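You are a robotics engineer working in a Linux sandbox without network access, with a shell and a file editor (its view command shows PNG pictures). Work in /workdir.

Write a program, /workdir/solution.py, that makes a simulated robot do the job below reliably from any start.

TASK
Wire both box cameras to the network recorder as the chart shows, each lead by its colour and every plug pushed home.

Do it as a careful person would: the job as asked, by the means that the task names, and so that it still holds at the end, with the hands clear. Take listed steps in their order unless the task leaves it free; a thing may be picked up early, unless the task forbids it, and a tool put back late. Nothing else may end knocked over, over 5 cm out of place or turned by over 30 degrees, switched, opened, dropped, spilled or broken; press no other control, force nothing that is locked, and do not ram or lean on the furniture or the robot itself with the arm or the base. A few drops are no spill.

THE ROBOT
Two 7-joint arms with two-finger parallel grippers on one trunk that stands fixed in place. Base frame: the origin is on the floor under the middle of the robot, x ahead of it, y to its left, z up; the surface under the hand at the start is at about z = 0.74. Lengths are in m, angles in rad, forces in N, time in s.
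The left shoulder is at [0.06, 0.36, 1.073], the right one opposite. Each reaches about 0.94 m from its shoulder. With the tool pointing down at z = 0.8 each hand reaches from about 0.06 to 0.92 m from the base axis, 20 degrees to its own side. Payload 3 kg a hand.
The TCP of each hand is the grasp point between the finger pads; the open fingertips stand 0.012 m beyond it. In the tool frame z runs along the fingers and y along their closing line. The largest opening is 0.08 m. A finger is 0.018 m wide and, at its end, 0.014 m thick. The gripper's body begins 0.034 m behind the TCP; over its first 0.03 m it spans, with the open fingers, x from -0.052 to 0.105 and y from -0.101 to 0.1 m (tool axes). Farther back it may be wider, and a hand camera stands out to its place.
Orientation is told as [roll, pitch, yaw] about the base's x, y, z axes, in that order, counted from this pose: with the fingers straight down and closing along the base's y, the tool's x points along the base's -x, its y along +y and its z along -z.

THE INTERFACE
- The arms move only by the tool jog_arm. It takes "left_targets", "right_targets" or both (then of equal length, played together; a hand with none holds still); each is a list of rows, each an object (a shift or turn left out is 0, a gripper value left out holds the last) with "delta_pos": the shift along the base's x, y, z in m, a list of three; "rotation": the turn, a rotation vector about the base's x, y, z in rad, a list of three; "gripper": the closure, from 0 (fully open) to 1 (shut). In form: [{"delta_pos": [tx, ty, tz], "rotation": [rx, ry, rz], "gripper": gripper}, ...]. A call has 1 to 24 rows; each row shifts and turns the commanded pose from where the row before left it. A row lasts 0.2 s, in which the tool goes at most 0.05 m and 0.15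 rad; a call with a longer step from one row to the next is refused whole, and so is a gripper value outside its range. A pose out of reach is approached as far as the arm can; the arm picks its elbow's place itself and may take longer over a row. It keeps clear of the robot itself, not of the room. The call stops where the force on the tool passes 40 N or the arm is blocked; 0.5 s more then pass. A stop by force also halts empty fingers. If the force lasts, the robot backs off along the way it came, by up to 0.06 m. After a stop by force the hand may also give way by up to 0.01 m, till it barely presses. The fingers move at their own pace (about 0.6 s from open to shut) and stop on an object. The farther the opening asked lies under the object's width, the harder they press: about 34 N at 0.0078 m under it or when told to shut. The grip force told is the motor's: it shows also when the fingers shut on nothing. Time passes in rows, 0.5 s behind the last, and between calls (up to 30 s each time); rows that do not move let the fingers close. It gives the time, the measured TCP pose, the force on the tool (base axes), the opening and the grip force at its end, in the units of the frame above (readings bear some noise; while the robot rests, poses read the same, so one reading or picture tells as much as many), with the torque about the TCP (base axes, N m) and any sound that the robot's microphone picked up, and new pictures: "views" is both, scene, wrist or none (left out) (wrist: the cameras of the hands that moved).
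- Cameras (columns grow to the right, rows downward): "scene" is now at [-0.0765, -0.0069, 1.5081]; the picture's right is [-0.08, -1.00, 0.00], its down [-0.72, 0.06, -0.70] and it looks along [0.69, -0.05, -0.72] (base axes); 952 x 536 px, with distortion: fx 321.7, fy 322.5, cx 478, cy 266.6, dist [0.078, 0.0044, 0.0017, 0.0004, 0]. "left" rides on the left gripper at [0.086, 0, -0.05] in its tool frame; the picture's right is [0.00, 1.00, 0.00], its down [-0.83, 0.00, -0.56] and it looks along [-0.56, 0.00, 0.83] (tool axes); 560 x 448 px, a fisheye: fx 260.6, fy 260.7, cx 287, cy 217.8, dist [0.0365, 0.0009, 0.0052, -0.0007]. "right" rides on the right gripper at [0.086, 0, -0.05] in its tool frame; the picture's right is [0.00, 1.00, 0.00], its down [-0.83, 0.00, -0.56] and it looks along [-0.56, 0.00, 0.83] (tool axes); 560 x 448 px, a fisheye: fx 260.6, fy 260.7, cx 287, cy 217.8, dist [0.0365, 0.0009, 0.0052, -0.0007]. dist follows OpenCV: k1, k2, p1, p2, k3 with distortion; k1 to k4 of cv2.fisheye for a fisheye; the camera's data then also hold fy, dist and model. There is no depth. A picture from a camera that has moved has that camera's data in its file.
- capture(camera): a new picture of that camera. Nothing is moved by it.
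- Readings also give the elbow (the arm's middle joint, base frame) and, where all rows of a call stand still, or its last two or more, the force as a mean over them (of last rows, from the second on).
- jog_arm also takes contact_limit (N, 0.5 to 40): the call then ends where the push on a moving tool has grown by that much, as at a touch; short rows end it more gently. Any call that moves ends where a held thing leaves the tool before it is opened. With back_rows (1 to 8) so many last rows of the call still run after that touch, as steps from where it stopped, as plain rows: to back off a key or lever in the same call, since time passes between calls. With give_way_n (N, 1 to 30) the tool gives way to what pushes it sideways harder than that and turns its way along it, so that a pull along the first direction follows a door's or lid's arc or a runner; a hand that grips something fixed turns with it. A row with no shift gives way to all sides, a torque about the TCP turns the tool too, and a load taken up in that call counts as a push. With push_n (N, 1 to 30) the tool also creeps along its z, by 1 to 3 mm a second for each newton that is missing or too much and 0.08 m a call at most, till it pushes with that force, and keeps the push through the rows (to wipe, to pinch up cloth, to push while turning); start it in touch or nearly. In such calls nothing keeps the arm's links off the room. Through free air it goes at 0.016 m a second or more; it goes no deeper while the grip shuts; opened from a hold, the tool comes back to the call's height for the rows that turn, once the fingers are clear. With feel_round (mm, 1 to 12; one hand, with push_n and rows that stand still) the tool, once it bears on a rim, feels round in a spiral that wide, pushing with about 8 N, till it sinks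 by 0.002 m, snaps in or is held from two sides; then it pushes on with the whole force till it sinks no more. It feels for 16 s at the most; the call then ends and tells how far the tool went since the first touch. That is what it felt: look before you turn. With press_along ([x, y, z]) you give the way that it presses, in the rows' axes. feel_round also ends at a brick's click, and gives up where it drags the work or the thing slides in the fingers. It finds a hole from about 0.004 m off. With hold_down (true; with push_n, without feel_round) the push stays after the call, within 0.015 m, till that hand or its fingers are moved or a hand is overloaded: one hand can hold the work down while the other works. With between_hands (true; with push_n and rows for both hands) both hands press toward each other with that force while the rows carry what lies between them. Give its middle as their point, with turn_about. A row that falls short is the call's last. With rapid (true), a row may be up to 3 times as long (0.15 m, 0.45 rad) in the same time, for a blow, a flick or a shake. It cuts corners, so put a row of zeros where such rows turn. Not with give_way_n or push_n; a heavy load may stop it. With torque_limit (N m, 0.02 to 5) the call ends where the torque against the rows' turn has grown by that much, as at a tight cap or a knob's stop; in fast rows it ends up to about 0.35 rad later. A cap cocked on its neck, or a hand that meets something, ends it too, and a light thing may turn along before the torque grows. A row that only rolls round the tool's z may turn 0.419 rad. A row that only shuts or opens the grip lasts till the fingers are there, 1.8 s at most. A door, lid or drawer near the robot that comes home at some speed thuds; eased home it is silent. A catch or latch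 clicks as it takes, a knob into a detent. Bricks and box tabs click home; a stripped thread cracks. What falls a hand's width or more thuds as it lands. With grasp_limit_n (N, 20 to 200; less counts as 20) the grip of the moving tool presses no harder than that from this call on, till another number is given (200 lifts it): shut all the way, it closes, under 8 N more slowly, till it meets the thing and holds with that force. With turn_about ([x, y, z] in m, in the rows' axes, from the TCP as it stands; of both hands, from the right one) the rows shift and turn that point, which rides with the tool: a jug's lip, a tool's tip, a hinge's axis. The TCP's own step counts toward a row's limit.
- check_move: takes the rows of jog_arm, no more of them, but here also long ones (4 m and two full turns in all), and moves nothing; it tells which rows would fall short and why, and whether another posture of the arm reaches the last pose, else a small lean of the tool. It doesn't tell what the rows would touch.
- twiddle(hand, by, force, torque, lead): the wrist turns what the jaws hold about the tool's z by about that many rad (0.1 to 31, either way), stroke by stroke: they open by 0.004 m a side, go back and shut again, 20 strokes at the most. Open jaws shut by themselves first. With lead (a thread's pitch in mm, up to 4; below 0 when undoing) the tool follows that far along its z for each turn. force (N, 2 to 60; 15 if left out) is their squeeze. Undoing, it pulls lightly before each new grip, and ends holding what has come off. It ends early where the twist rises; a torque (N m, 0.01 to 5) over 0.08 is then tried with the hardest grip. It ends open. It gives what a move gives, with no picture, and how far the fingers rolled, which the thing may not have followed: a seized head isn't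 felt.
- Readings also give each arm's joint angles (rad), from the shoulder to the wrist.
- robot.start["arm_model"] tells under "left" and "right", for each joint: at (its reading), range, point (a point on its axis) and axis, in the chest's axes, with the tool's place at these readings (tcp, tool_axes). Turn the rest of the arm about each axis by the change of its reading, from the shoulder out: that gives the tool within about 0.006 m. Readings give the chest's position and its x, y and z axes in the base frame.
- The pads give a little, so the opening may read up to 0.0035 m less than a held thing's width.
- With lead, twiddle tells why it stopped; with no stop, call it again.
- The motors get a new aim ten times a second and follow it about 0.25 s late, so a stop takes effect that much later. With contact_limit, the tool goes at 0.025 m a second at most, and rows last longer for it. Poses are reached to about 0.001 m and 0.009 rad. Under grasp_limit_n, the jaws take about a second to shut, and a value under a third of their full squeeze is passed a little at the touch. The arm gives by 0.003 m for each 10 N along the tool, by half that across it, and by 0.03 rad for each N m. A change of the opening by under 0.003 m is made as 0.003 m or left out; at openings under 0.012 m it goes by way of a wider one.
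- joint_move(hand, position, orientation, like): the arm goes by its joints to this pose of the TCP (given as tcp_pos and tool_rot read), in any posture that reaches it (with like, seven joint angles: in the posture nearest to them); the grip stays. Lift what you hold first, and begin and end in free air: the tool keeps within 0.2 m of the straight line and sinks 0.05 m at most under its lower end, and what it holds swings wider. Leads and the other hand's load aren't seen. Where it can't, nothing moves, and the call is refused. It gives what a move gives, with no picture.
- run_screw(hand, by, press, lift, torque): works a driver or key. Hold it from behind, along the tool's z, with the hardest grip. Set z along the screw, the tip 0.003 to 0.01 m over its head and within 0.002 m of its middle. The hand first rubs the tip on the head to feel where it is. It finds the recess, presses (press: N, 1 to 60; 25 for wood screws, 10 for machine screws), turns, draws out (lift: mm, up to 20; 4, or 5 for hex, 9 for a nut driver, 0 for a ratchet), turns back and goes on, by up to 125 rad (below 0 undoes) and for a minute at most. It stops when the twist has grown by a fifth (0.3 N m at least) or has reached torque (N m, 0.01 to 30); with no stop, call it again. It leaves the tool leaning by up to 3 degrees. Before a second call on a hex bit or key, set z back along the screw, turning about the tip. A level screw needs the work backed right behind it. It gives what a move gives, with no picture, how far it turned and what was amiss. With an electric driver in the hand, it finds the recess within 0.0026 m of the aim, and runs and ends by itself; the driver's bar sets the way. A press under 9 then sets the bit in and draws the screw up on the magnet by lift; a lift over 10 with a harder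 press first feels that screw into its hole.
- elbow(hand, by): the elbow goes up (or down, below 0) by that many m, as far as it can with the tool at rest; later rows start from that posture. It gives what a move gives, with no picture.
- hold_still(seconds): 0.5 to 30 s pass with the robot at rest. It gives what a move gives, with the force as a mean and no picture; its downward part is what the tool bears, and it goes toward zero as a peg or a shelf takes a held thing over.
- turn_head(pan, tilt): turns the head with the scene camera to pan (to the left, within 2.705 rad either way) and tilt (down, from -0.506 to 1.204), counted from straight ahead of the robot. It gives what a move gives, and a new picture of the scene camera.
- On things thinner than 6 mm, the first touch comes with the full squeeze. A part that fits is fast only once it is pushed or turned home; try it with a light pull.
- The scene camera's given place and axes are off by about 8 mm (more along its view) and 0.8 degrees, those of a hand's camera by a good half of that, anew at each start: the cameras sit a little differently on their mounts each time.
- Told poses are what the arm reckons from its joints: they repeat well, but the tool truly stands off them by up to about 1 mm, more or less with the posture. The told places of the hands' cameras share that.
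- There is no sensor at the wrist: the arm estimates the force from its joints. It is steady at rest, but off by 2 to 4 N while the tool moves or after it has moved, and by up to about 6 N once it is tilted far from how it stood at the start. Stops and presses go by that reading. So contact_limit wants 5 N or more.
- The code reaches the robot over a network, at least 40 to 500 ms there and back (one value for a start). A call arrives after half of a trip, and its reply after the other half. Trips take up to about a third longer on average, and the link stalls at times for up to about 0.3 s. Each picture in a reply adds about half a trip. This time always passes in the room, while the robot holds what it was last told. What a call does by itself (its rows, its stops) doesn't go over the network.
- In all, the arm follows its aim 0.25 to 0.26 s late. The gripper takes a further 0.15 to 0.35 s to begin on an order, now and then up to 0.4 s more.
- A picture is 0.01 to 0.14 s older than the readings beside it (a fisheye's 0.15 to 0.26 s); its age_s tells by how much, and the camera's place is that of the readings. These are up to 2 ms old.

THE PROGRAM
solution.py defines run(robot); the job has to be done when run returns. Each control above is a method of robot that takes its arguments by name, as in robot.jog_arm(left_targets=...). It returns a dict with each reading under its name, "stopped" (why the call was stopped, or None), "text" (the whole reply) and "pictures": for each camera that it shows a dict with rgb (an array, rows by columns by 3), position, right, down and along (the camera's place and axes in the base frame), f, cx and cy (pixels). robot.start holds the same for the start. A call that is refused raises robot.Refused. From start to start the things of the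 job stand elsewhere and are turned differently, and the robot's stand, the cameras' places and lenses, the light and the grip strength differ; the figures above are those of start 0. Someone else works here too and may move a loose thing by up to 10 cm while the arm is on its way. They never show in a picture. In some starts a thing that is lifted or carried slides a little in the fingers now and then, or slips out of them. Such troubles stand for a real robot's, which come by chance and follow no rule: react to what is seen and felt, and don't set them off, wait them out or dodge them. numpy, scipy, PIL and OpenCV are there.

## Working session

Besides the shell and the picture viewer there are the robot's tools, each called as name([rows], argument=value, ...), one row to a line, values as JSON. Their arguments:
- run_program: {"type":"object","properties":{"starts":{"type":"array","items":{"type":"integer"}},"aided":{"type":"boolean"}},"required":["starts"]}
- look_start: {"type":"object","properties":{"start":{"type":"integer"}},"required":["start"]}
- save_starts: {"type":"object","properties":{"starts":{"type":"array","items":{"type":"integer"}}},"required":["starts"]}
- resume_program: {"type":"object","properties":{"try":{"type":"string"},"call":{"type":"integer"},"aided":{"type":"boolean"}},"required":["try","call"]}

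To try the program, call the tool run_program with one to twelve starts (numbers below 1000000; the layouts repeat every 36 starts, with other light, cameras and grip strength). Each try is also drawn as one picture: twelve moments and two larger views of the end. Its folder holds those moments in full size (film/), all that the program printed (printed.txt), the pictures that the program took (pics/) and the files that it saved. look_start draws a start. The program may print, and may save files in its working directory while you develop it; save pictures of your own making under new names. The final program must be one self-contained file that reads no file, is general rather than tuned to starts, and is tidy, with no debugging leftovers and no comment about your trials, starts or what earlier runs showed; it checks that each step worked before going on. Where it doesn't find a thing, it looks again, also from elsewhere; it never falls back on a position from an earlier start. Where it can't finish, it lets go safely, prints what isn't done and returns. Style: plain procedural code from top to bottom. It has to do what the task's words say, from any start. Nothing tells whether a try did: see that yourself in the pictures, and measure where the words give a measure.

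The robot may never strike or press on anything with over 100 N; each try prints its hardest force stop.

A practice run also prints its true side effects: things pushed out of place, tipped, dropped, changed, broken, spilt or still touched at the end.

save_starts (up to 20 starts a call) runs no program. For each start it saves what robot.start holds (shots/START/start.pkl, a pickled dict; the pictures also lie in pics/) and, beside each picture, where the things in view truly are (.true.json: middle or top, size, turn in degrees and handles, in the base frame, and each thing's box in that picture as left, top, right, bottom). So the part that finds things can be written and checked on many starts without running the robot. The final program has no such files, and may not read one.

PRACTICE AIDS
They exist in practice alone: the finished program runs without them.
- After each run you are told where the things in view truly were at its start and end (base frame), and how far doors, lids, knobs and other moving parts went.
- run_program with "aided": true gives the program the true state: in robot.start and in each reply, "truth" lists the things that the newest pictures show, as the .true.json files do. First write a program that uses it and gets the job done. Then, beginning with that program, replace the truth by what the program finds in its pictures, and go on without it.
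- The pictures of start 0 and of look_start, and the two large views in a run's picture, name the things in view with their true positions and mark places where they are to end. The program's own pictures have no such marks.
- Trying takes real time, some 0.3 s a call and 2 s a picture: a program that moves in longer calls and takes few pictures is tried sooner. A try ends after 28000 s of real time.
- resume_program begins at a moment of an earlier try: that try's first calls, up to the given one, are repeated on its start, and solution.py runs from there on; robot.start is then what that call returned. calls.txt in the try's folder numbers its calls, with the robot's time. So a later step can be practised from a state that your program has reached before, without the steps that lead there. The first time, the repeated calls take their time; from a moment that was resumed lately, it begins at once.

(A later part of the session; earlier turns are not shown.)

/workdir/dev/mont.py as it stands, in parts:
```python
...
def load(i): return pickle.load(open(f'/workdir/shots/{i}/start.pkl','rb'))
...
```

```bash
cd /workdir; ls; ls dev runs; cat dev/see.py
```

```text
dev
pics
runs
shots
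solution.py
start0
dev:
a.png
b.png
ba0.pkl
ba0.py
base.py
cam.py
m0.png
m1.png
m2.png
mont.py
rowfind.py
see.py
t1.py
t2.py
t3.py
t4.py

runs:
003_start0
004_start0
005_start0
006_start0
import cv2
import numpy as np
from scipy.optimize import least_squares
from scipy.spatial.transform import Rotation

BENCH = 0.74
SOCKET_Z = BENCH + 0.040
UP = np.array([0.0, 0.0, 1.0])

# Plugs: half sizes of the body (along, across, up), its edge radius and the length of the nose.
PLUG = {"net": {"half": np.array([0.013, 0.00735, 0.0064]), "radius": 0.0015, "nose": 0.013},
        "power": {"half": np.array([0.013, 0.0064, 0.0064]), "radius": 0.0025, "nose": 0.010}}
KIND = {"blue": "net", "yellow": "net", "red": "power", "green": "power"}

# Devices, as seen from the front: half width, depth, face from/to about the sockets' height,
# shades of face and lettering, and the sockets with their places to the right of the middle.
DEVICES = {
    "recorder": {"half": 0.155, "depth": 0.11, "low": -0.034, "high": 0.029, "shade": 0.22, "print": 0.55, "label": 0.019,
                 "sockets": {"12V A": -0.125, "CH 1": -0.075, "CH 2": -0.025, "CH 3": 0.025, "CH 4": 0.075, "12V B": 0.125}},
    "white camera": {"half": 0.039, "depth": 0.16, "low": -0.020, "high": 0.035, "shade": 0.85, "print": 0.5, "label": 0.023,
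                     "sockets": {"NET": -0.021, "12V": 0.021}},
    "grey camera": {"half": 0.039, "depth": 0.16, "low": -0.020, "high": 0.035, "shade": 0.35, "print": 0.55, "label": 0.023,
                    "sockets": {"12V": -0.021, "NET": 0.021}}}

CAMERA_AT = np.array([0.086, 0.0, -0.05])
CAMERA_AXES = np.array([[0.0, 1.0, 0.0], [-0.8281, 0.0, -0.5605], [-0.5605, 0.0, 0.8281]])


def turn(vector):
    return Rotation.from_rotvec(vector).as_matrix()


def heading(yaw, pitch=0.0):
    """Axes (along, left, up) of a thing that points towards yaw, nose down by pitch."""
    return turn([0.0, 0.0, yaw]) @ turn([0.0, pitch, 0.0])


def make_view(picture, mount=None):
    """A picture with its camera's pose; a hand camera's is corrected by its measured mount."""
    axes = np.array([picture["right"], picture["down"], picture["along"]], float)
    view = {"rgb": np.asarray(picture["rgb"], np.float32), "eye": np.array(picture["position"], float), "axes": axes,
            "focal": np.array([picture["f"], picture.get("fy", picture["f"])]),
            "centre": np.array([picture["cx"], picture["cy"]]),
            "dist": np.array(picture.get("dist", [0.0] * 5), float), "fisheye": picture.get("model") == "fisheye"}
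    if mount is not None:
        tool = Rotation.from_matrix(axes.T @ CAMERA_AXES).as_matrix()
        view["tool"], view["tcp"] = tool, view["eye"] - tool @ CAMERA_AT
        view["eye"] = view["eye"] + tool @ mount[:3]
        view["axes"] = CAMERA_AXES @ (tool @ turn(mount[3:])).T
    return view


def project(view, points):
    """Pixels of points in the base frame; those that the camera can't see fall outside the picture."""
    x, y, z = np.moveaxis((points - view["eye"]) @ view["axes"].T, -1, 0)
    k = view["dist"]
    if view["fisheye"]:
        off_axis = np.hypot(x, y) + 1e-12
        angle = np.arctan2(off_axis, z)
        a2 = angle * angle
        scale = angle * (1 + a2 * (k[0] + a2 * (k[1] + a2 * (k[2] + a2 * k[3])))) / off_axis
        u, v, seen = x * scale, y * scale, angle < 1.08
    else:
        seen = z > 0.05
        x, y = x / np.maximum(z, 0.05), y / np.maximum(z, 0.05)
        r2 = x * x + y * y
        scale = 1 + r2 * (k[0] + r2 * (k[1] + r2 * k[4]))
        u = x * scale + 2 * k[2] * x * y + k[3] * (r2 + 2 * x * x)
        v = y * scale + 2 * k[3] * x * y + k[2] * (r2 + 2 * y * y)
    return np.where(seen[..., None], np.stack([u, v], -1) * view["focal"] + view["centre"], -99.0).astype(np.float32)


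def sample(view, points):
    """The picture's colours at a two-dimensional array of points; black where there are none."""
    return cv2.remap(view["rgb"], project(view, points), None, cv2.INTER_LINEAR)


def plane(middle, right, down, half_width, half_height, step):
    """A grid of points on a plane."""
    across = np.arange(-round(half_width / step), round(half_width / step) + 1) * step
    along = np.arange(-round(half_height / step), round(half_height / step) + 1) * step
    return middle + across[None, :, None] * right + along[:, None, None] * down


def colourness(rgb, colour):
    """Above 0 where the pixels have the lead's colour, and about 1 where they have it in full."""
    logs = np.log(rgb + 8.0)
    red, blue = logs[..., 0] - logs[..., 1], logs[..., 2] - logs[..., 1]
    if colour == "blue":
        return np.minimum(blue - red - 0.3, 2 * blue - 0.1) / 0.45
    if colour == "red":
        return (red + 0.5 * blue - 0.35) / 0.5
    if colour == "green":
        return np.minimum(-red - 0.15, -blue - 0.15) / 0.35
    return np.minimum(-blue - 0.52 - 0.9 * np.maximum(red, 0.1), 3 * red + 0.3) / 0.45


def fit_edges(view, outline, find_edge, centre, axes, leeway, reaches):
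    """Moves a rigid thing till its outline lies on the picture's edges.

    leeway tells how far it may be off, in shifts along and turns about its own axes.
    Gives its pose and the share of the outline that was found."""
    moved = np.zeros(6)
    for reach in reaches:
        points, normals = outline(centre + axes @ moved[:3], axes @ turn(moved[3:]))
        pixel = np.linalg.norm(points.mean(0) - view["eye"]) / view["focal"][0]
        steps = np.arange(-2 * (reach + 4), 2 * (reach + 4) + 1) * 0.5
        offsets, found = find_edge(sample(view, points[:, None] + pixel * steps[None, :, None] * normals[:, None]), steps)
        slopes = np.hstack([normals @ axes, np.cross(points - centre - axes @ moved[:3], normals) @ axes]) / pixel
        change, misses = np.zeros(6), offsets
        for tolerance in (reach, reach / 2, reach / 4 + 0.3, 0.5):
            weights = found / (1 + (misses / tolerance) ** 2)
            matrix = slopes.T @ (weights[:, None] * slopes) + np.diag(1 / np.square(leeway))
            change = np.linalg.solve(matrix, slopes.T @ (weights * offsets) - moved / np.square(leeway))
            misses = offsets - slopes @ change
        moved += change
    return centre + axes @ moved[:3], axes @ turn(moved[3:]), np.mean(found & (np.abs(misses) < 1.0))


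def blend_edge(profiles, steps, strength):
    """Per profile, the place near its strongest step at which the colours of both sides are mixed evenly."""
    index = np.argmax(strength[:, 6:-6], axis=1) + 6
    rows = np.arange(len(profiles))
    around = profiles[rows[:, None], index[:, None] + np.arange(-5, 6)]
    inner, outer = around[:, :2].mean(1), around[:, -2:].mean(1)
    contrast = np.sum((inner - outer) ** 2, -1) + 1e-6
    share = np.clip(np.einsum("nkc,nc->nk", around - outer[:, None], inner - outer) / contrast[:, None], 0, 1)
    return steps[index] + 0.5 * (share.sum(1) - 5.5), inner, outer


def step_strength(values):
    """How much the values fall from just inside each place to just outside it."""
    smooth = cv2.blur(values.astype(np.float32), (5, 1))
    return np.roll(smooth, 3, axis=1) - np.roll(smooth, -3, axis=1)


def dark_edge(profiles, steps):
    offsets, inner, outer = blend_edge(profiles, steps, step_strength(-np.log(profiles.mean(-1) + 20)))
    return offsets, outer.mean(-1) > 1.4 * inner.mean(-1) + 5


def colour_edge(profiles, steps, colour):
    offsets, inner, outer = blend_edge(profiles, steps, step_strength(np.clip(colourness(profiles, colour), -0.3, 0.6)))
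    return offsets, (colourness(inner, colour) > 0) & (colourness(outer, colour) < 0.1)


def pad_outline(width):
    """Points on the edges of both black finger pads, with outward normals, in the tool frame."""
    points, normals = [], []
    for side in (-1, 1):
        for t in np.linspace(0, 1, 8):
            y = side * (width / 2 + 0.0025 + 0.0045 * t)
            points += [[0.0087, y, 0.010], [-0.0087, y, -0.00515],
                       [0.0087, side * (width / 2 + 0.00935), -0.003 + 0.011 * t],
                       [-0.006 + 0.012 * t, side * (width / 2 + 0.0082), -0.00515]]
            edges = [[0, -1, 0], [0, 1, 0], [0, 0, side], [side, 0, 0]]
            normals += list(np.cross(np.array(points[-4:]) - CAMERA_AT, edges))
    return np.array(points), np.array(normals) / np.linalg.norm(normals, axis=1, keepdims=True)


def measure_mount(picture, width):
    """How a hand camera sits off its told place (shift and turn in the tool frame), from its view of the pads."""
    view = make_view(picture, np.zeros(6))
    points, normals = pad_outline(width)
    points = points - CAMERA_AT
    steps = np.arange(-0.014, 0.0141, 0.001)
    shifts = np.stack(np.meshgrid(steps, steps, steps[::2]), -1).reshape(-1, 3) @ CAMERA_AXES

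    def brightness(out):
        places = view["eye"] + (shifts[:, None] + points + out * normals) @ view["tool"].T
        return np.log(sample(view, places).mean(-1) + 20)

    shift = shifts[np.argmax(np.clip(brightness(0.001) - brightness(-0.001), -0.5, 0.5).mean(1))]
    view["eye"] = view["eye"] - view["tool"] @ shift
    eye, tool, share = fit_edges(view, lambda at, axes: (at + points @ axes.T, normals @ axes.T), dark_edge,
                                 view["eye"], view["tool"], [0.03] * 3 + [0.015] * 3, (4, 2, 2))
    back = tool.T @ view["tool"]
    return np.r_[tool.T @ (view["eye"] - eye), Rotation.from_matrix(back).as_rotvec()], share


def body_outline(kind, eye, centre, axes):
    """Points on the silhouette of a plug's body, with outward normals."""
    radius = PLUG[kind]["radius"]
    half = PLUG[kind]["half"] - radius
    eye = (eye - centre) @ axes
    points, normals = [], []
    for along, first, second in ((0, 1, 2), (1, 2, 0), (2, 0, 1)):
        for sign1, sign2 in ((-1, -1), (-1, 1), (1, -1), (1, 1)):
            if (sign1 * eye[first] > half[first]) == (sign2 * eye[second] > half[second]):
                continue
            edge = np.zeros((12, 3))
            edge[:, along] = np.linspace(-1, 1, 12) * half[along]
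            edge[:, first], edge[:, second] = sign1 * half[first], sign2 * half[second]
            normal = np.cross(edge - eye, np.eye(3)[along])
            normal *= (np.sign(np.sum(normal * edge, 1)) / np.linalg.norm(normal, axis=1))[:, None]
            points.append(edge + radius * normal)
            normals.append(normal)
    return centre + np.vstack(points) @ axes.T, np.vstack(normals) @ axes.T


def fit_plug(view, colour, centre, axes, leeway, reaches=(8, 4, 2, 2)):
    return fit_edges(view, lambda at, turned: body_outline(KIND[colour], view["eye"], at, turned),
                     lambda profiles, steps: colour_edge(profiles, steps, colour), centre, axes, leeway, reaches)


def socket_kind(label):
    return "power" if "12V" in label else "net"


def hole_shape(kind, right, up):
    if kind == "net":
        return (np.abs(right) < 0.0065) & (np.abs(up) < 0.0045)
    return np.hypot(right, up) < 0.0033


def face_template(name, step):
    """The shades of a device's front, with a margin of bench beside and under it."""
    device = DEVICES[name]
    half_height = round(0.030 / step)
    grid = plane(np.zeros(2), np.array([1.0, 0.0]), np.array([0.0, -1.0]), device["half"] + 0.012, 0.045, step / 3)
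    right, up = grid[..., 0], grid[..., 1]
    shades = np.where((np.abs(right) < device["half"]) & (up > device["low"] - 0.005), device["shade"], 0.65)
    for label, place in device["sockets"].items():
        if name == "recorder":
            shades[(np.abs(right - place) < 0.0115) & (np.abs(up) < 0.0106)] = 0.4
        shades[(np.abs(right - place) < 0.015) & (np.abs(up - device["label"]) < 0.005)] = device["print"]
        shades[hole_shape(socket_kind(label), right - place, up)] = 0.15
    shades = cv2.resize(shades.astype(np.float32), None, fx=1 / 3, fy=1 / 3, interpolation=cv2.INTER_AREA)
    return cv2.GaussianBlur(shades, (0, 0), 0.7)[len(shades) // 2 - half_height:]


def search_face(view, name, around, yaws, depths, half_width, step):
    """The best match of a device's front on upright planes near a place: its score, middle and yaw."""
    template = face_template(name, step)
    above = round(0.030 / step)
    best = (-1.0, None, None)
    for yaw in yaws:
        ahead, left, _ = heading(yaw).T
        grid = plane(around, -left, -UP, half_width + DEVICES[name]["half"] + 0.015, 0.05, step)
        grid = grid[len(grid) // 2 - above - 1:][:len(template) + 2]
        for depth in depths:
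            scores = cv2.matchTemplate(sample(view, grid + depth * ahead).mean(-1), template, cv2.TM_CCOEFF_NORMED)
            _, score, _, (column, _) = cv2.minMaxLoc(scores)
            if score > best[0]:
                best = (score, around + depth * ahead - (column - (scores.shape[1] - 1) / 2) * step * left, yaw)
    return best


def find_hole(view, kind, near, yaw, reach, margin):
    """The middle of a socket's dark hole on the face's plane, within reach of a place, or None."""
    step = 0.0002
    right = -heading(yaw)[:, 1]
    half = np.array([0.0065, 0.0045] if kind == "net" else [0.0033, 0.0033]) + margin
    grid = plane(np.zeros(2), np.array([1.0, 0.0]), np.array([0.0, 1.0]), half[0], half[1], step)
    template = cv2.GaussianBlur(1 - hole_shape(kind, grid[..., 0], grid[..., 1]).astype(np.float32), (0, 0), 2)
    patch = sample(view, plane(near, right, -UP, half[0] + reach, half[1] + reach, step)).mean(-1)
    scores = cv2.matchTemplate(patch, template, cv2.TM_CCOEFF_NORMED)
    _, score, _, peak = cv2.minMaxLoc(scores)
    middle = (np.array(scores.shape[::-1]) - 1) / 2
    if score < 0.75 or np.any(np.abs(peak - middle) > middle - 1):
        return None
    column, row = peak
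    fine = [(a - c) / (2 * (a - 2 * b + c) - 1e-9)
            for a, b, c in (scores[row, column - 1:column + 2], scores[row - 1:row + 2, column])]
    shift = (peak - middle + fine) * step
    return near + shift[0] * right - shift[1] * UP


def socket_place(device, name, label):
    return device["middle"] - DEVICES[name]["sockets"][label] * heading(device["yaw"])[:, 1]


def measure_device(view, name, guess):
    """A device's middle and yaw from a near view of its sockets, or None."""
    score, middle, yaw = search_face(view, name, guess["middle"], guess["yaw"] + np.arange(-3, 4) * 0.025,
                                     np.arange(-0.04, 0.041, 0.002), 0.04, 0.0015)
    device = {"middle": middle, "yaw": yaw}
    for reach in (0.005, 0.002):
        holes = {label: find_hole(view, socket_kind(label), socket_place(device, name, label), device["yaw"], reach, 0.003)
                 for label in DEVICES[name]["sockets"]}
        rays = {label: (hole - view["eye"]) / np.linalg.norm(hole - view["eye"])
                for label, hole in holes.items() if hole is not None}
        if score < 0.45 or len(rays) < min(4, len(holes)):
            return None

        def misses(pose):
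            places = [socket_place({"middle": pose[:3], "yaw": pose[3]}, name, label) - view["eye"] for label in rays]
            return np.r_[np.cross(places, list(rays.values())).ravel() / 0.0002,
                         (pose[2] - SOCKET_Z) / 0.0015, (pose[3] - guess["yaw"]) / 0.03]

        fit = least_squares(misses, np.r_[device["middle"], device["yaw"]], loss="soft_l1", x_scale=0.001)
        device = {"middle": fit.x[:3], "yaw": fit.x[3]}
    return device if np.median(np.abs(fit.fun)) < 2 else None


def find_plugs(view, colour, around, half_depth, half_width):
    """The plugs of a colour that lie on the bench in a field: their middles and yaws."""
    height = BENCH + PLUG[KIND[colour]]["half"][2]
    grid = plane(np.r_[around[:2], height], np.array([0.0, 1.0, 0.0]), np.array([1.0, 0.0, 0.0]), half_width, half_depth, 0.001)
    mask = (colourness(cv2.GaussianBlur(sample(view, grid), (0, 0), 0.8), colour) > 0).astype(np.uint8)
    mask = cv2.morphologyEx(mask, cv2.MORPH_CLOSE, np.ones((3, 3), np.uint8))
    bodies = cv2.morphologyEx(mask, cv2.MORPH_OPEN, cv2.getStructuringElement(cv2.MORPH_ELLIPSE, (9, 9)))
    _, _, stats, middles = cv2.connectedComponentsWithStats(bodies)
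    yaws = np.linspace(-np.pi, np.pi, 90, endpoint=False)
    ahead = np.stack([np.cos(yaws), np.sin(yaws), 0 * yaws], -1)[:, None]
    plugs = []
    for area, (column, row) in zip(stats[1:, cv2.CC_STAT_AREA], middles[1:]):
        if not 150 < area < 1500:
            continue
        centre = grid[0, 0] + [row * 0.001, column * 0.001, 0.0]
        along = np.arange(-0.036, 0.0361, 0.001)
        filled = np.clip(colourness(sample(view, centre + along[None, :, None] * ahead), colour) * 2 + 0.3, 0, 1)
        scores = filled[:, along < -0.016].mean(1) - filled[:, along > 0.022].mean(1)
        scores = np.convolve(np.r_[scores[-1], scores, scores[0]], np.ones(3) / 3, "valid")
        if scores.max() < 0.3:
            continue
        centre, axes, share = fit_plug(view, colour, centre, heading(yaws[np.argmax(scores)]),
                                       [0.01, 0.01, 1e-5, 1e-4, 1e-4, 0.2], (4, 3, 2))
        if share > 0.45:
            plugs.append({"colour": colour, "centre": centre, "yaw": np.arctan2(axes[1, 0], axes[0, 0]), "share": share})
    return plugs
```

```bash
cd /workdir; cat dev/cam.py; cat dev/base.py; cat solution.py
```

```text
import cv2, numpy as np, pickle, json, glob, os
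def load(i): return pickle.load(open(f'/workdir/shots/{i}/start.pkl','rb'))
def loadpic(path):
    path=path.replace('.png','').replace('.json','')
    p=json.load(open(path+'.json'))
    for k in ('position','right','down','along','dist'): p[k]=np.array(p[k],float)
    p['rgb']=cv2.imread(path+'.png')[:,:,::-1].copy()
    return p
def axes(p): return np.array([p['right'],p['down'],p['along']],float)
def project(p,X):
    X=np.asarray(X,float); c=(X-p['position'])@axes(p).T
    k=p['dist']
    if p['model']=='fisheye':
        r=np.hypot(c[...,0],c[...,1]); t=np.arctan2(r,c[...,2]); t2=t*t
        s=t*(1+t2*(k[0]+t2*(k[1]+t2*(k[2]+t2*k[3]))))/np.maximum(r,1e-12)
        x,y=c[...,0]*s,c[...,1]*s
    else:
        a,b=c[...,0]/c[...,2],c[...,1]/c[...,2]; r2=a*a+b*b
        s=1+r2*(k[0]+r2*(k[1]+r2*k[4]))
        x=a*s+2*k[2]*a*b+k[3]*(r2+2*a*a); y=b*s+k[2]*(r2+2*b*b)+2*k[3]*a*b
    return np.stack([p['cx']+p['f']*x,p['cy']+p['fy']*y],-1)
def rays(p,uv):
    uv=np.asarray(uv,float).reshape(-1,1,2)
    K=np.array([[p['f'],0,p['cx']],[0,p['fy'],p['cy']],[0,0,1]])
    if p['model']=='fisheye': n=cv2.fisheye.undistortPoints(uv,K,np.array(p['dist'][:4]))
    else: n=cv2.undistortPoints(uv,K,np.array(p['dist']))
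    d=np.c_[n.reshape(-1,2),np.ones(len(n))]@axes(p)
    return d/np.linalg.norm(d,axis=1,keepdims=True)
def onplane(p,uv,z):
    d=rays(p,uv); return p['position']+d*((z-p['position'][2])/d[:,2])[:,None]
def tri(obs):
    A=np.zeros((3,3));b=np.zeros(3)
    for p,uv in obs:
        d=rays(p,uv)[0];M=np.eye(3)-np.outer(d,d);A+=M;b+=M@p['position']
    X=np.linalg.solve(A,b)
    return X,[np.round(project(p,X)-uv,1) for p,uv in obs]
def rectify(p,o,u,v,w,h,res):
    gu,gv=np.meshgrid((np.arange(w)-(w-1)/2)*res,(np.arange(h)-(h-1)/2)*res)
    X=np.asarray(o)+gu[...,None]*np.asarray(u,float)+gv[...,None]*np.asarray(v,float)
    m=project(p,X).astype(np.float32)
    return cv2.remap(p['rgb'],m[...,0],m[...,1],cv2.INTER_CUBIC)
def save(n,im): cv2.imwrite(f'/workdir/dev/{n}.png',np.ascontiguousarray(im[:,:,::-1]) if im.ndim==3 else im)
def zoom(im,x0,y0,x1,y1,s): return cv2.resize(im[y0:y1,x0:x1],None,fx=s,fy=s,interpolation=cv2.INTER_CUBIC)
from scipy.spatial.transform import Rotation as Rot
A0=np.array([[0,1,0],[-0.8280,0,-0.5607],[-0.5607,0,0.8280]]);A0/=np.linalg.norm(A0,axis=1)[:,None]
def corr(p,h):
    A=axes(p);Rt=A.T@A0
    q=dict(p);q['position']=p['position']+Rt@h[:3]
    B=(Rt@Rot.from_rotvec(h[3:]).as_matrix()@A0.T).T
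    q['right'],q['down'],q['along']=B;q['Rt']=Rt;q['tcp']=p['position']-Rt@[0.086,0,-0.05];return q
def grid(im,res,step=0.005):
    im=im.copy();h,w=im.shape[:2];o=im.copy()
    for k in range(-30,31):
        x=int(round((w-1)/2+k*step/res));y=int(round((h-1)/2+k*step/res))
        c=(0,255,255) if k else (255,0,255)
        cv2.line(o,(x,0),(x,h),c,1);cv2.line(o,(0,y),(w,y),c,1)
    return cv2.addWeighted(im,0.7,o,0.3,0)
import numpy as np, cv2
from scipy.spatial.transform import Rotation as Rot
R0=np.diag([-1.,1,-1])
def rot(rpy): return Rot.from_euler('xyz',rpy).as_matrix()@R0
class S: pass
def move(robot,hand,p=None,rpy=None,grip=None,step=0.04,views='none',still=0,**kw):
    st=S.st
    p0=np.array(st[hand+'_tcp_pos']);Ra=rot(st[hand+'_tool_rot'])
    d=np.zeros(3) if p is None else np.array(p)-p0
    w=np.zeros(3) if rpy is None else Rot.from_matrix(rot(rpy)@Ra.T).as_rotvec()
    n=int(max(1,np.ceil(np.linalg.norm(d)/step),np.ceil(np.linalg.norm(w)/0.13)))
    rows=[{'delta_pos':list(d/n),'rotation':list(w/n)} for i in range(n)]+[{'delta_pos':[0,0,0]} for i in range(still)]
    if grip is not None: rows[0]['gripper']=grip
    for i in range(0,len(rows),24):
        a={hand+'_targets':rows[i:i+24]}
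        if i+24>=len(rows) and views!='none': a['views']=views
        r=robot.jog_arm(**a,**kw); S.st={**S.st,**r}
        if r['stopped']: print('STOP',r['stopped']);break
    print(hand,r['time'],r[hand+'_tcp_pos'],r[hand+'_tool_rot'],r[hand+'_contact_force'],r[hand+'_width'],r[hand+'_grasp_force'])
    return r
import numpy as np, cv2
from scipy.spatial.transform import Rotation as Rot
R0=np.diag([-1.,1,-1])
def rot(rpy): return Rot.from_euler('xyz',rpy).as_matrix()@R0
class S: pass
def move(robot,hand,p=None,rpy=None,grip=None,step=0.04,views='none',still=0,**kw):
    st=S.st
    p0=np.array(st[hand+'_tcp_pos']);Ra=rot(st[hand+'_tool_rot'])
    d=np.zeros(3) if p is None else np.array(p)-p0
    w=np.zeros(3) if rpy is None else Rot.from_matrix(rot(rpy)@Ra.T).as_rotvec()
    n=int(max(1,np.ceil(np.linalg.norm(d)/step),np.ceil(np.linalg.norm(w)/0.13)))
    rows=[{'delta_pos':list(d/n),'rotation':list(w/n)} for i in range(n)]+[{'delta_pos':[0,0,0]} for i in range(still)]
    if grip is not None: rows[0]['gripper']=grip
    for i in range(0,len(rows),24):
        a={hand+'_targets':rows[i:i+24]}
        if i+24>=len(rows) and views!='none': a['views']=views
        r=robot.jog_arm(**a,**kw); S.st={**S.st,**r}
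        if r['stopped']: print('STOP',r['stopped']);break
    print(hand,r['time'],r[hand+'_tcp_pos'],r[hand+'_tool_rot'],r[hand+'_contact_force'],r[hand+'_width'],r[hand+'_grasp_force'])
    return r
def show(r,h='left',full=False):
    S.st={**S.st,**r}
    print('  ',r['time'],r[h+'_tcp_pos'],r[h+'_tool_rot'],r[h+'_contact_force'],r[h+'_width'],r[h+'_grasp_force'],(r['stopped'] or '')[:70],r.get('heard'))
    if full: print(r['text'].split('head pan')[1])
def tr(r,name):
    for t in r.get('truth',[]):
        if name in t['name'] and 'plug' in t['name'] and t['centre'][2]>0.75: print('     truth',{k:v for k,v in t.items() if k not in('box','size')})
def pick(robot,c,yaw,tilt,up):
    a=np.array([np.cos(yaw),np.sin(yaw),0]);z=0.755+up
    p=np.array([c[0],c[1],z])-0.005*a
    move(robot,'left',p+[0,0,0.04],[0,-tilt,yaw],grip=0.7,still=2)
    move(robot,'left',p,[0,-tilt,yaw],step=0.015,still=2)
    r=move(robot,'left',grip=1.0,still=2,views='wrist')
    r=move(robot,'left',p+[0,0,0.035],[0,-tilt,yaw],step=0.015,still=2)
    return z-0.7463
def run(robot):
    S.st=robot.start
    tilt=0.2
    move(robot,'left',[0.45,0.2,0.78],[0,-tilt,0],grip=0.7,still=2)
    move(robot,'left',[0.45,0.2,0.758],[0,-tilt,0],step=0.01,still=2)
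    for i in range(9):
        r=robot.jog_arm(left_targets=[{'delta_pos':[0,0,-0.001]}]);show(r)
    move(robot,'left',[0.45,0.2,0.85],[0,0,0],still=2)
    move(robot,'left',[0.68,0.20,0.85],[0,0,0],still=2)
    move(robot,'left',[0.68,0.20,0.758],[0,0,0],step=0.02,still=2)
    r=robot.jog_arm(left_targets=[{'delta_pos':[0.004,0,0]}]*24,contact_limit=6);show(r)
    move(robot,'left',[0.68,0.20,0.758],[0,0,0],step=0.02,still=2)
    move(robot,'left',[0.68,0.20,0.758],[0,-tilt,0],step=0.02,still=2)
    r=robot.jog_arm(left_targets=[{'delta_pos':[0.004,0,0]}]*24,contact_limit=6);show(r)
    move(robot,'left',[0.68,0.20,0.758],[0,-tilt,0],step=0.02,still=2)
    move(robot,'left',[0.68,0.20,0.82],[0,-tilt,0],step=0.02,still=2)
    for name,c,yaw,s,off in (('red',(0.702,0.291),2,[0.7775,0.290,0.780],0.033),('blue',(0.718,0.06),19,[0.7775,-0.0138,0.780],0.035)):
        dz=pick(robot,c,np.radians(yaw),tilt,0.003)
        s=np.array(s)+[0,0,dz]
        r=move(robot,'left',s-[0.058,0,0],[0,-tilt,0],step=0.02,still=3,views='wrist');tr(r,name)
        for dy,dzz in ((0.0015,0),(0.0025,0),(0.004,0),(0,0.0015),(0,0.0025),(0,-0.0015),(0,-0.0025),(0,0.005)):
            print('offset',dy,dzz)
            move(robot,'left',s+[-off,dy,dzz],[0,-tilt,0],step=0.02,still=1)
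            move(robot,'left',s+[-off,dy,dzz],[0,-tilt,0],step=0.02,still=1)
            r=robot.jog_arm(left_targets=[{'delta_pos':[0.001,0,0]}]*14,contact_limit=8);show(r)
            r=robot.jog_arm(left_targets=[{'delta_pos':[-0.003,0,0]}]*5);S.st={**S.st,**r}
        r=move(robot,'left',s+[-0.058,0,0],[0,-tilt,0],step=0.02,still=3,views='wrist');tr(r,name)
        move(robot,'left',s+[-off,0.003,0.0015],[0,-tilt,0],step=0.02,still=1)
        r=robot.jog_arm(left_targets=[{'delta_pos':[0,0,0]}]*4,push_n=22,feel_round=4,press_along=[1,0,0],views='wrist');show(r,full=True);tr(r,name)
        r=move(robot,'left',grip=0.65,still=3,views='wrist');tr(r,name)
        r=move(robot,'left',s+[-0.02,0,0.06],still=2,views='wrist');tr(r,name)
```

```bash
cd /workdir; cat dev/t3.py; echo ------; cat dev/t4.py; ls runs/*; ls runs/005_start0/pics runs/004_start0/pics; cat shots/0/*.true.json | head -60; ls shots/0 shots/0/pics
```

```text
from cam import loadpic,load,glob,pickle,save
from see import *
from scipy.optimize import least_squares
np.set_printoptions(precision=2,suppress=True,linewidth=200)
H,X=pickle.load(open('ba0.pkl','rb'))
def model(w,q):
    pts=[];nr=[]
    for side in (-1,1):
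        for t in np.linspace(0,1,8):
            y=side*(w/2+0.0025+0.0045*t)
            pts+=[[0.0087,y,q[0]],[-0.0087,y,q[1]],[0.0087,side*(w/2+q[2]+(q[3]-q[2])*t),-0.003+0.011*t],[-0.006+0.012*t,side*(w/2+q[4]),q[1]]]
            nr+=list(np.cross(np.array(pts[-4:])-CAMERA_AT,[[0,-1,0],[0,1,0],[0,0,side],[side,0,0]]))
    return np.array(pts),np.array(nr)/np.linalg.norm(nr,axis=1,keepdims=True)
q=np.array([0.0099,-0.005,0.009,0.009,0.0083]);M={h:H[h].copy() for h in H}
data=[]
for h in H:
    fs=sorted(glob.glob(f'../runs/004_start0/pics/*{h}.png'))
    for f,w in zip(fs[1:5],[0.0799,0.0559,0.0318,0.0159]): data.append((h,loadpic(f),w))
for it in range(4):
    obs=[]
    for h,pic,w in data:
        v=make_view(pic,M[h]);p,n=model(w,q);steps=np.arange(-14,15)*0.5;px=0.0004
        P=v['tcp']+p@v['tool'].T;N=n@v['tool'].T
        o,ok=dark_edge(sample(v,P[:,None]+px*steps[None,:,None]*N[:,None]),steps)
        uv=project(v,P+px*o[:,None]*N).astype(float);n2=project(v,P+0.002*N)-project(v,P);n2/=np.linalg.norm(n2,axis=1,keepdims=True)
        obs.append((uv,n2,ok))
    import cam
    def fun(x):
        r=[]
        for (h,pic,w),(uv,n2,ok) in zip(data,obs):
            c=cam.corr(pic,x[:6] if h=='left' else x[6:12]);p,n=model(w,x[12:])
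            r.append(np.sum((cam.project(c,c['tcp']+p@c['Rt'].T)-uv)*n2,1)*ok)
        s=np.array([0.0007]*3+[0.001]*3)
        return np.concatenate(r+[(x[:6]-H['left'])/s*0.3,(x[6:12]-H['right'])/s*0.3])
    r=least_squares(fun,np.r_[M['left'],M['right'],q],loss='soft_l1',f_scale=0.3,x_scale=0.001,max_nfev=200)
    M={'left':r.x[:6],'right':r.x[6:12]};q=r.x[12:];print(q*1000)
print(M['left']*1000,H['left']*1000);print(M['right']*1000,H['right']*1000);print(q*1000)
print(np.median(r.fun[:-12].reshape(8,2,8,4),2).reshape(8,8))
------
from cam import loadpic,load,glob,pickle,save,json
from see import *
import time
np.set_printoptions(precision=3,suppress=True,linewidth=200)
for i in range(36):
    d=load(i);t0=time.time();o=[]
    for h in ('left','right'):
        m,s=measure_mount(d['pictures'][h],d[h+'_width'])
        v=make_view(d['pictures'][h],m if s>0.6 else np.zeros(6))
        sc,mid,yaw=search_face(v,'recorder',np.array([0.75,0,SOCKET_Z]),np.arange(-4,5)*0.06,np.arange(-0.16,0.161,0.005),0.3,0.003)
        o.append('%s %.2f | %.2f %s %.2f'%(h[0],s,sc,mid[:2],yaw))
    v=make_view(d['pictures']['scene'])
    sc,mid,yaw=search_face(v,'recorder',np.array([0.75,0,SOCKET_Z]),np.arange(-4,5)*0.06,np.arange(-0.16,0.161,0.005),0.3,0.003)
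    print(i,o,'%.2f'%sc,mid[:2],'%.2f'%yaw,'%.1f'%(time.time()-t0))
runs/003_start0:
calls.txt
film
film.png
pics
printed.txt
solution.py

runs/004_start0:
calls.txt
film
film.png
pics
printed.txt
solution.py

runs/005_start0:
calls.txt
film
film.png
pics
printed.txt
solution.py

runs/006_start0:
calls.txt
film
film.png
pics
printed.txt
solution.py
runs/004_start0/pics:
000_left.json
000_left.png
000_right.json
000_right.png
000_scene.json
000_scene.png
004_left.json
004_left.png
005_left.json
005_left.png
007_left.json
007_left.png
008_left.json
008_left.png
010_left.json
010_left.png
013_left.json
013_left.png
014_left.json
014_left.png
015_left.json
015_left.png
017_left.json
017_left.png
018_left.json
018_left.png
020_left.json
020_left.png
021_left.json
021_left.png
023_left.json
023_left.png
024_left.json
024_left.png
026_left.json
026_left.png
027_left.json
027_left.png
029_left.json
029_left.png
030_left.json
030_left.png
032_left.json
032_left.png
033_left.json
033_left.png
038_right.json
038_right.png
039_right.json
039_right.png
041_right.json
041_right.png
042_right.json
042_right.png
044_right.json
044_right.png
047_right.json
047_right.png
048_right.json
048_right.png
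049_right.json
049_right.png
051_right.json
051_right.png
052_right.json
052_right.png
054_right.json
054_right.png
055_right.json
055_right.png
057_right.json
057_right.png
058_right.json
058_right.png
059_right.json
059_right.png
061_right.json
061_right.png
062_right.json
062_right.png
063_right.json
063_right.png
065_right.json
065_right.png

runs/005_start0/pics:
000_left.json
000_left.png
000_right.json
000_right.png
000_scene.json
000_scene.png
001_left.json
001_left.png
002_left.json
002_left.png
003_left.json
003_left.png
005_left.json
005_left.png
006_left.json
006_left.png
009_left.json
009_left.png
027_left.json
027_left.png
030_left.json
030_left.png
031_left.json
031_left.png
033_left.json
033_left.png
034_left.json
034_left.png
035_left.json
035_left.png
037_left.json
037_left.png
038_left.json
038_left.png
041_left.json
041_left.png
042_left.json
042_left.png
047_left.json
047_left.png
049_left.json
049_left.png
052_right.json
052_right.png
055_right.json
055_right.png
shots/0:
pics
start.pkl

shots/0/pics:
000_left.json
000_left.png
000_left.true.json
000_right.json
000_right.png
000_right.true.json
000_scene.json
000_scene.png
000_scene.true.jsoncat: 'shots/0/*.true.json': No such file or directory
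```

View /workdir/start0/pics/000_scene.png

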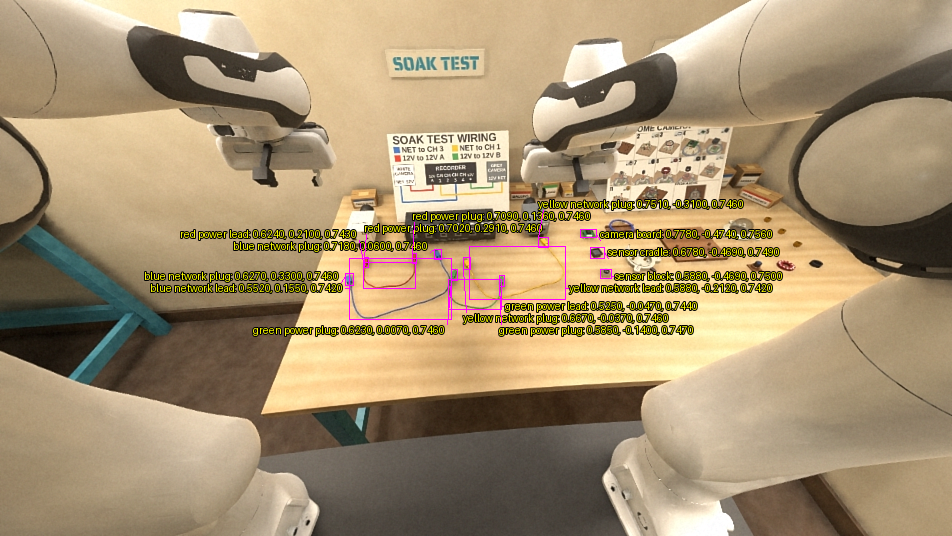

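```bash
cd /workdir; python3 -c "
import json
d=json.load(open('shots/0/pics/000_scene.true.json'))
for t in (d if isinstance(d,list) else d['things']): print(t)
"; cat dev/mont.py; python3 -c "
import cv2
for i in range(3): print(cv2.imread(f'/workdir/dev/m{i}.png').shape)"
```

```text
{'name': 'blue network lead', 'centre': [0.552, 0.155, 0.742], 'corners': [[0.484, 0.264, 0.742], [0.566, 0.03, 0.742], [0.697, 0.053, 0.746], [0.606, 0.323, 0.746]], 'top_z': 0.746, 'box': [349, 258, 451, 319]}
{'name': 'blue network plug', 'centre': [0.627, 0.33, 0.746], 'size': [0.015, 0.013, 0.049], 'yaw': -71.0, 'tilt': 90, 'foot_top_z': [0.74, 0.753], 'box': [345, 273, 353, 285]}
{'name': 'blue network plug', 'centre': [0.718, 0.06, 0.746], 'size': [0.015, 0.013, 0.049], 'yaw': -71.0, 'tilt': 90, 'foot_top_z': [0.74, 0.753], 'box': [434, 249, 441, 259]}
{'name': 'red power lead', 'centre': [0.624, 0.21, 0.743], 'corners': [[0.609, 0.272, 0.742], [0.607, 0.154, 0.742], [0.688, 0.135, 0.746], [0.681, 0.29, 0.746]], 'top_z': 0.746, 'box': [363, 262, 415, 288]}
{'name': 'red power plug', 'centre': [0.702, 0.291, 0.746], 'size': [0.013, 0.013, 0.046], 'yaw': -88.0, 'tilt': 90, 'foot_top_z': [0.74, 0.753], 'box': [364, 257, 368, 267]}
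{'name': 'red power plug', 'centre': [0.709, 0.136, 0.746], 'size': [0.013, 0.013, 0.046], 'yaw': -87.0, 'tilt': 90, 'foot_top_z': [0.74, 0.753], 'box': [412, 253, 416, 263]}
{'name': 'yellow network lead', 'centre': [0.588, -0.212, 0.742], 'corners': [[0.526, -0.098, 0.742], [0.598, -0.339, 0.742], [0.73, -0.317, 0.746], [0.645, -0.044, 0.746]], 'top_z': 0.746, 'box': [469, 246, 565, 299]}
{'name': 'yellow network plug', 'centre': [0.751, -0.31, 0.746], 'size': [0.015, 0.013, 0.049], 'yaw': -72.0, 'tilt': 90, 'foot_top_z': [0.74, 0.753], 'box': [538, 237, 548, 247]}
{'name': 'yellow network plug', 'centre': [0.667, -0.037, 0.746], 'size': [0.015, 0.013, 0.049], 'yaw': -74.0, 'tilt': 90, 'foot_top_z': [0.74, 0.753], 'box': [463, 257, 470, 269]}
{'name': 'green power lead', 'centre': [0.525, -0.047, 0.744], 'corners': [[0.491, -0.096, 0.745], [0.565, -0.135, 0.748], [0.603, 0.012, 0.746], [0.529, 0.016, 0.742]], 'top_z': 0.748, 'box': [448, 279, 501, 309]}
{'name': 'green power plug', 'centre': [0.585, -0.14, 0.747], 'size': [0.013, 0.013, 0.046], 'yaw': -103.0, 'tilt': 87, 'foot_top_z': [0.74, 0.755], 'box': [499, 275, 504, 286]}
{'name': 'green power plug', 'centre': [0.623, 0.007, 0.746], 'size': [0.013, 0.013, 0.046], 'yaw': -104.0, 'tilt': 90, 'foot_top_z': [0.74, 0.753], 'box': [451, 269, 457, 280]}
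{'name': 'sensor block', 'centre': [0.588, -0.469, 0.75], 'size': [0.024, 0.024, 0.02], 'yaw': -98.0, 'tilt': 0, 'foot_top_z': [0.74, 0.76], 'box': [600, 269, 611, 278]}
{'name': 'sensor cradle', 'centre': [0.678, -0.469, 0.749], 'size': [0.03, 0.03, 0.019], 'yaw': -80.0, 'tilt': 0, 'foot_top_z': [0.74, 0.759], 'box': [590, 247, 604, 258]}
{'name': 'camera board', 'centre': [0.778, -0.474, 0.756], 'size': [0.042, 0.042, 0.012], 'yaw': -90.0, 'tilt': 0, 'foot_top_z': [0.75, 0.762], 'box': [580, 229, 596, 237]}
import cv2, numpy as np, pickle, sys
def load(i): return pickle.load(open(f'/workdir/shots/{i}/start.pkl','rb'))
for k in range(3):
    tiles=[]
    for i in range(12*k,12*k+12):
        im=load(i)['pictures']['scene']['rgb'][90:390,240:760,::-1].copy()
        cv2.putText(im,str(i),(5,20),0,0.7,(0,0,255),2)
        tiles.append(im)
    cv2.imwrite(f'/workdir/dev/m{k}.png',np.vstack([np.hstack(tiles[r*3:r*3+3]) for r in range(4)]))
(1200, 1560, 3)
(1200, 1560, 3)
(1200, 1560, 3)
```

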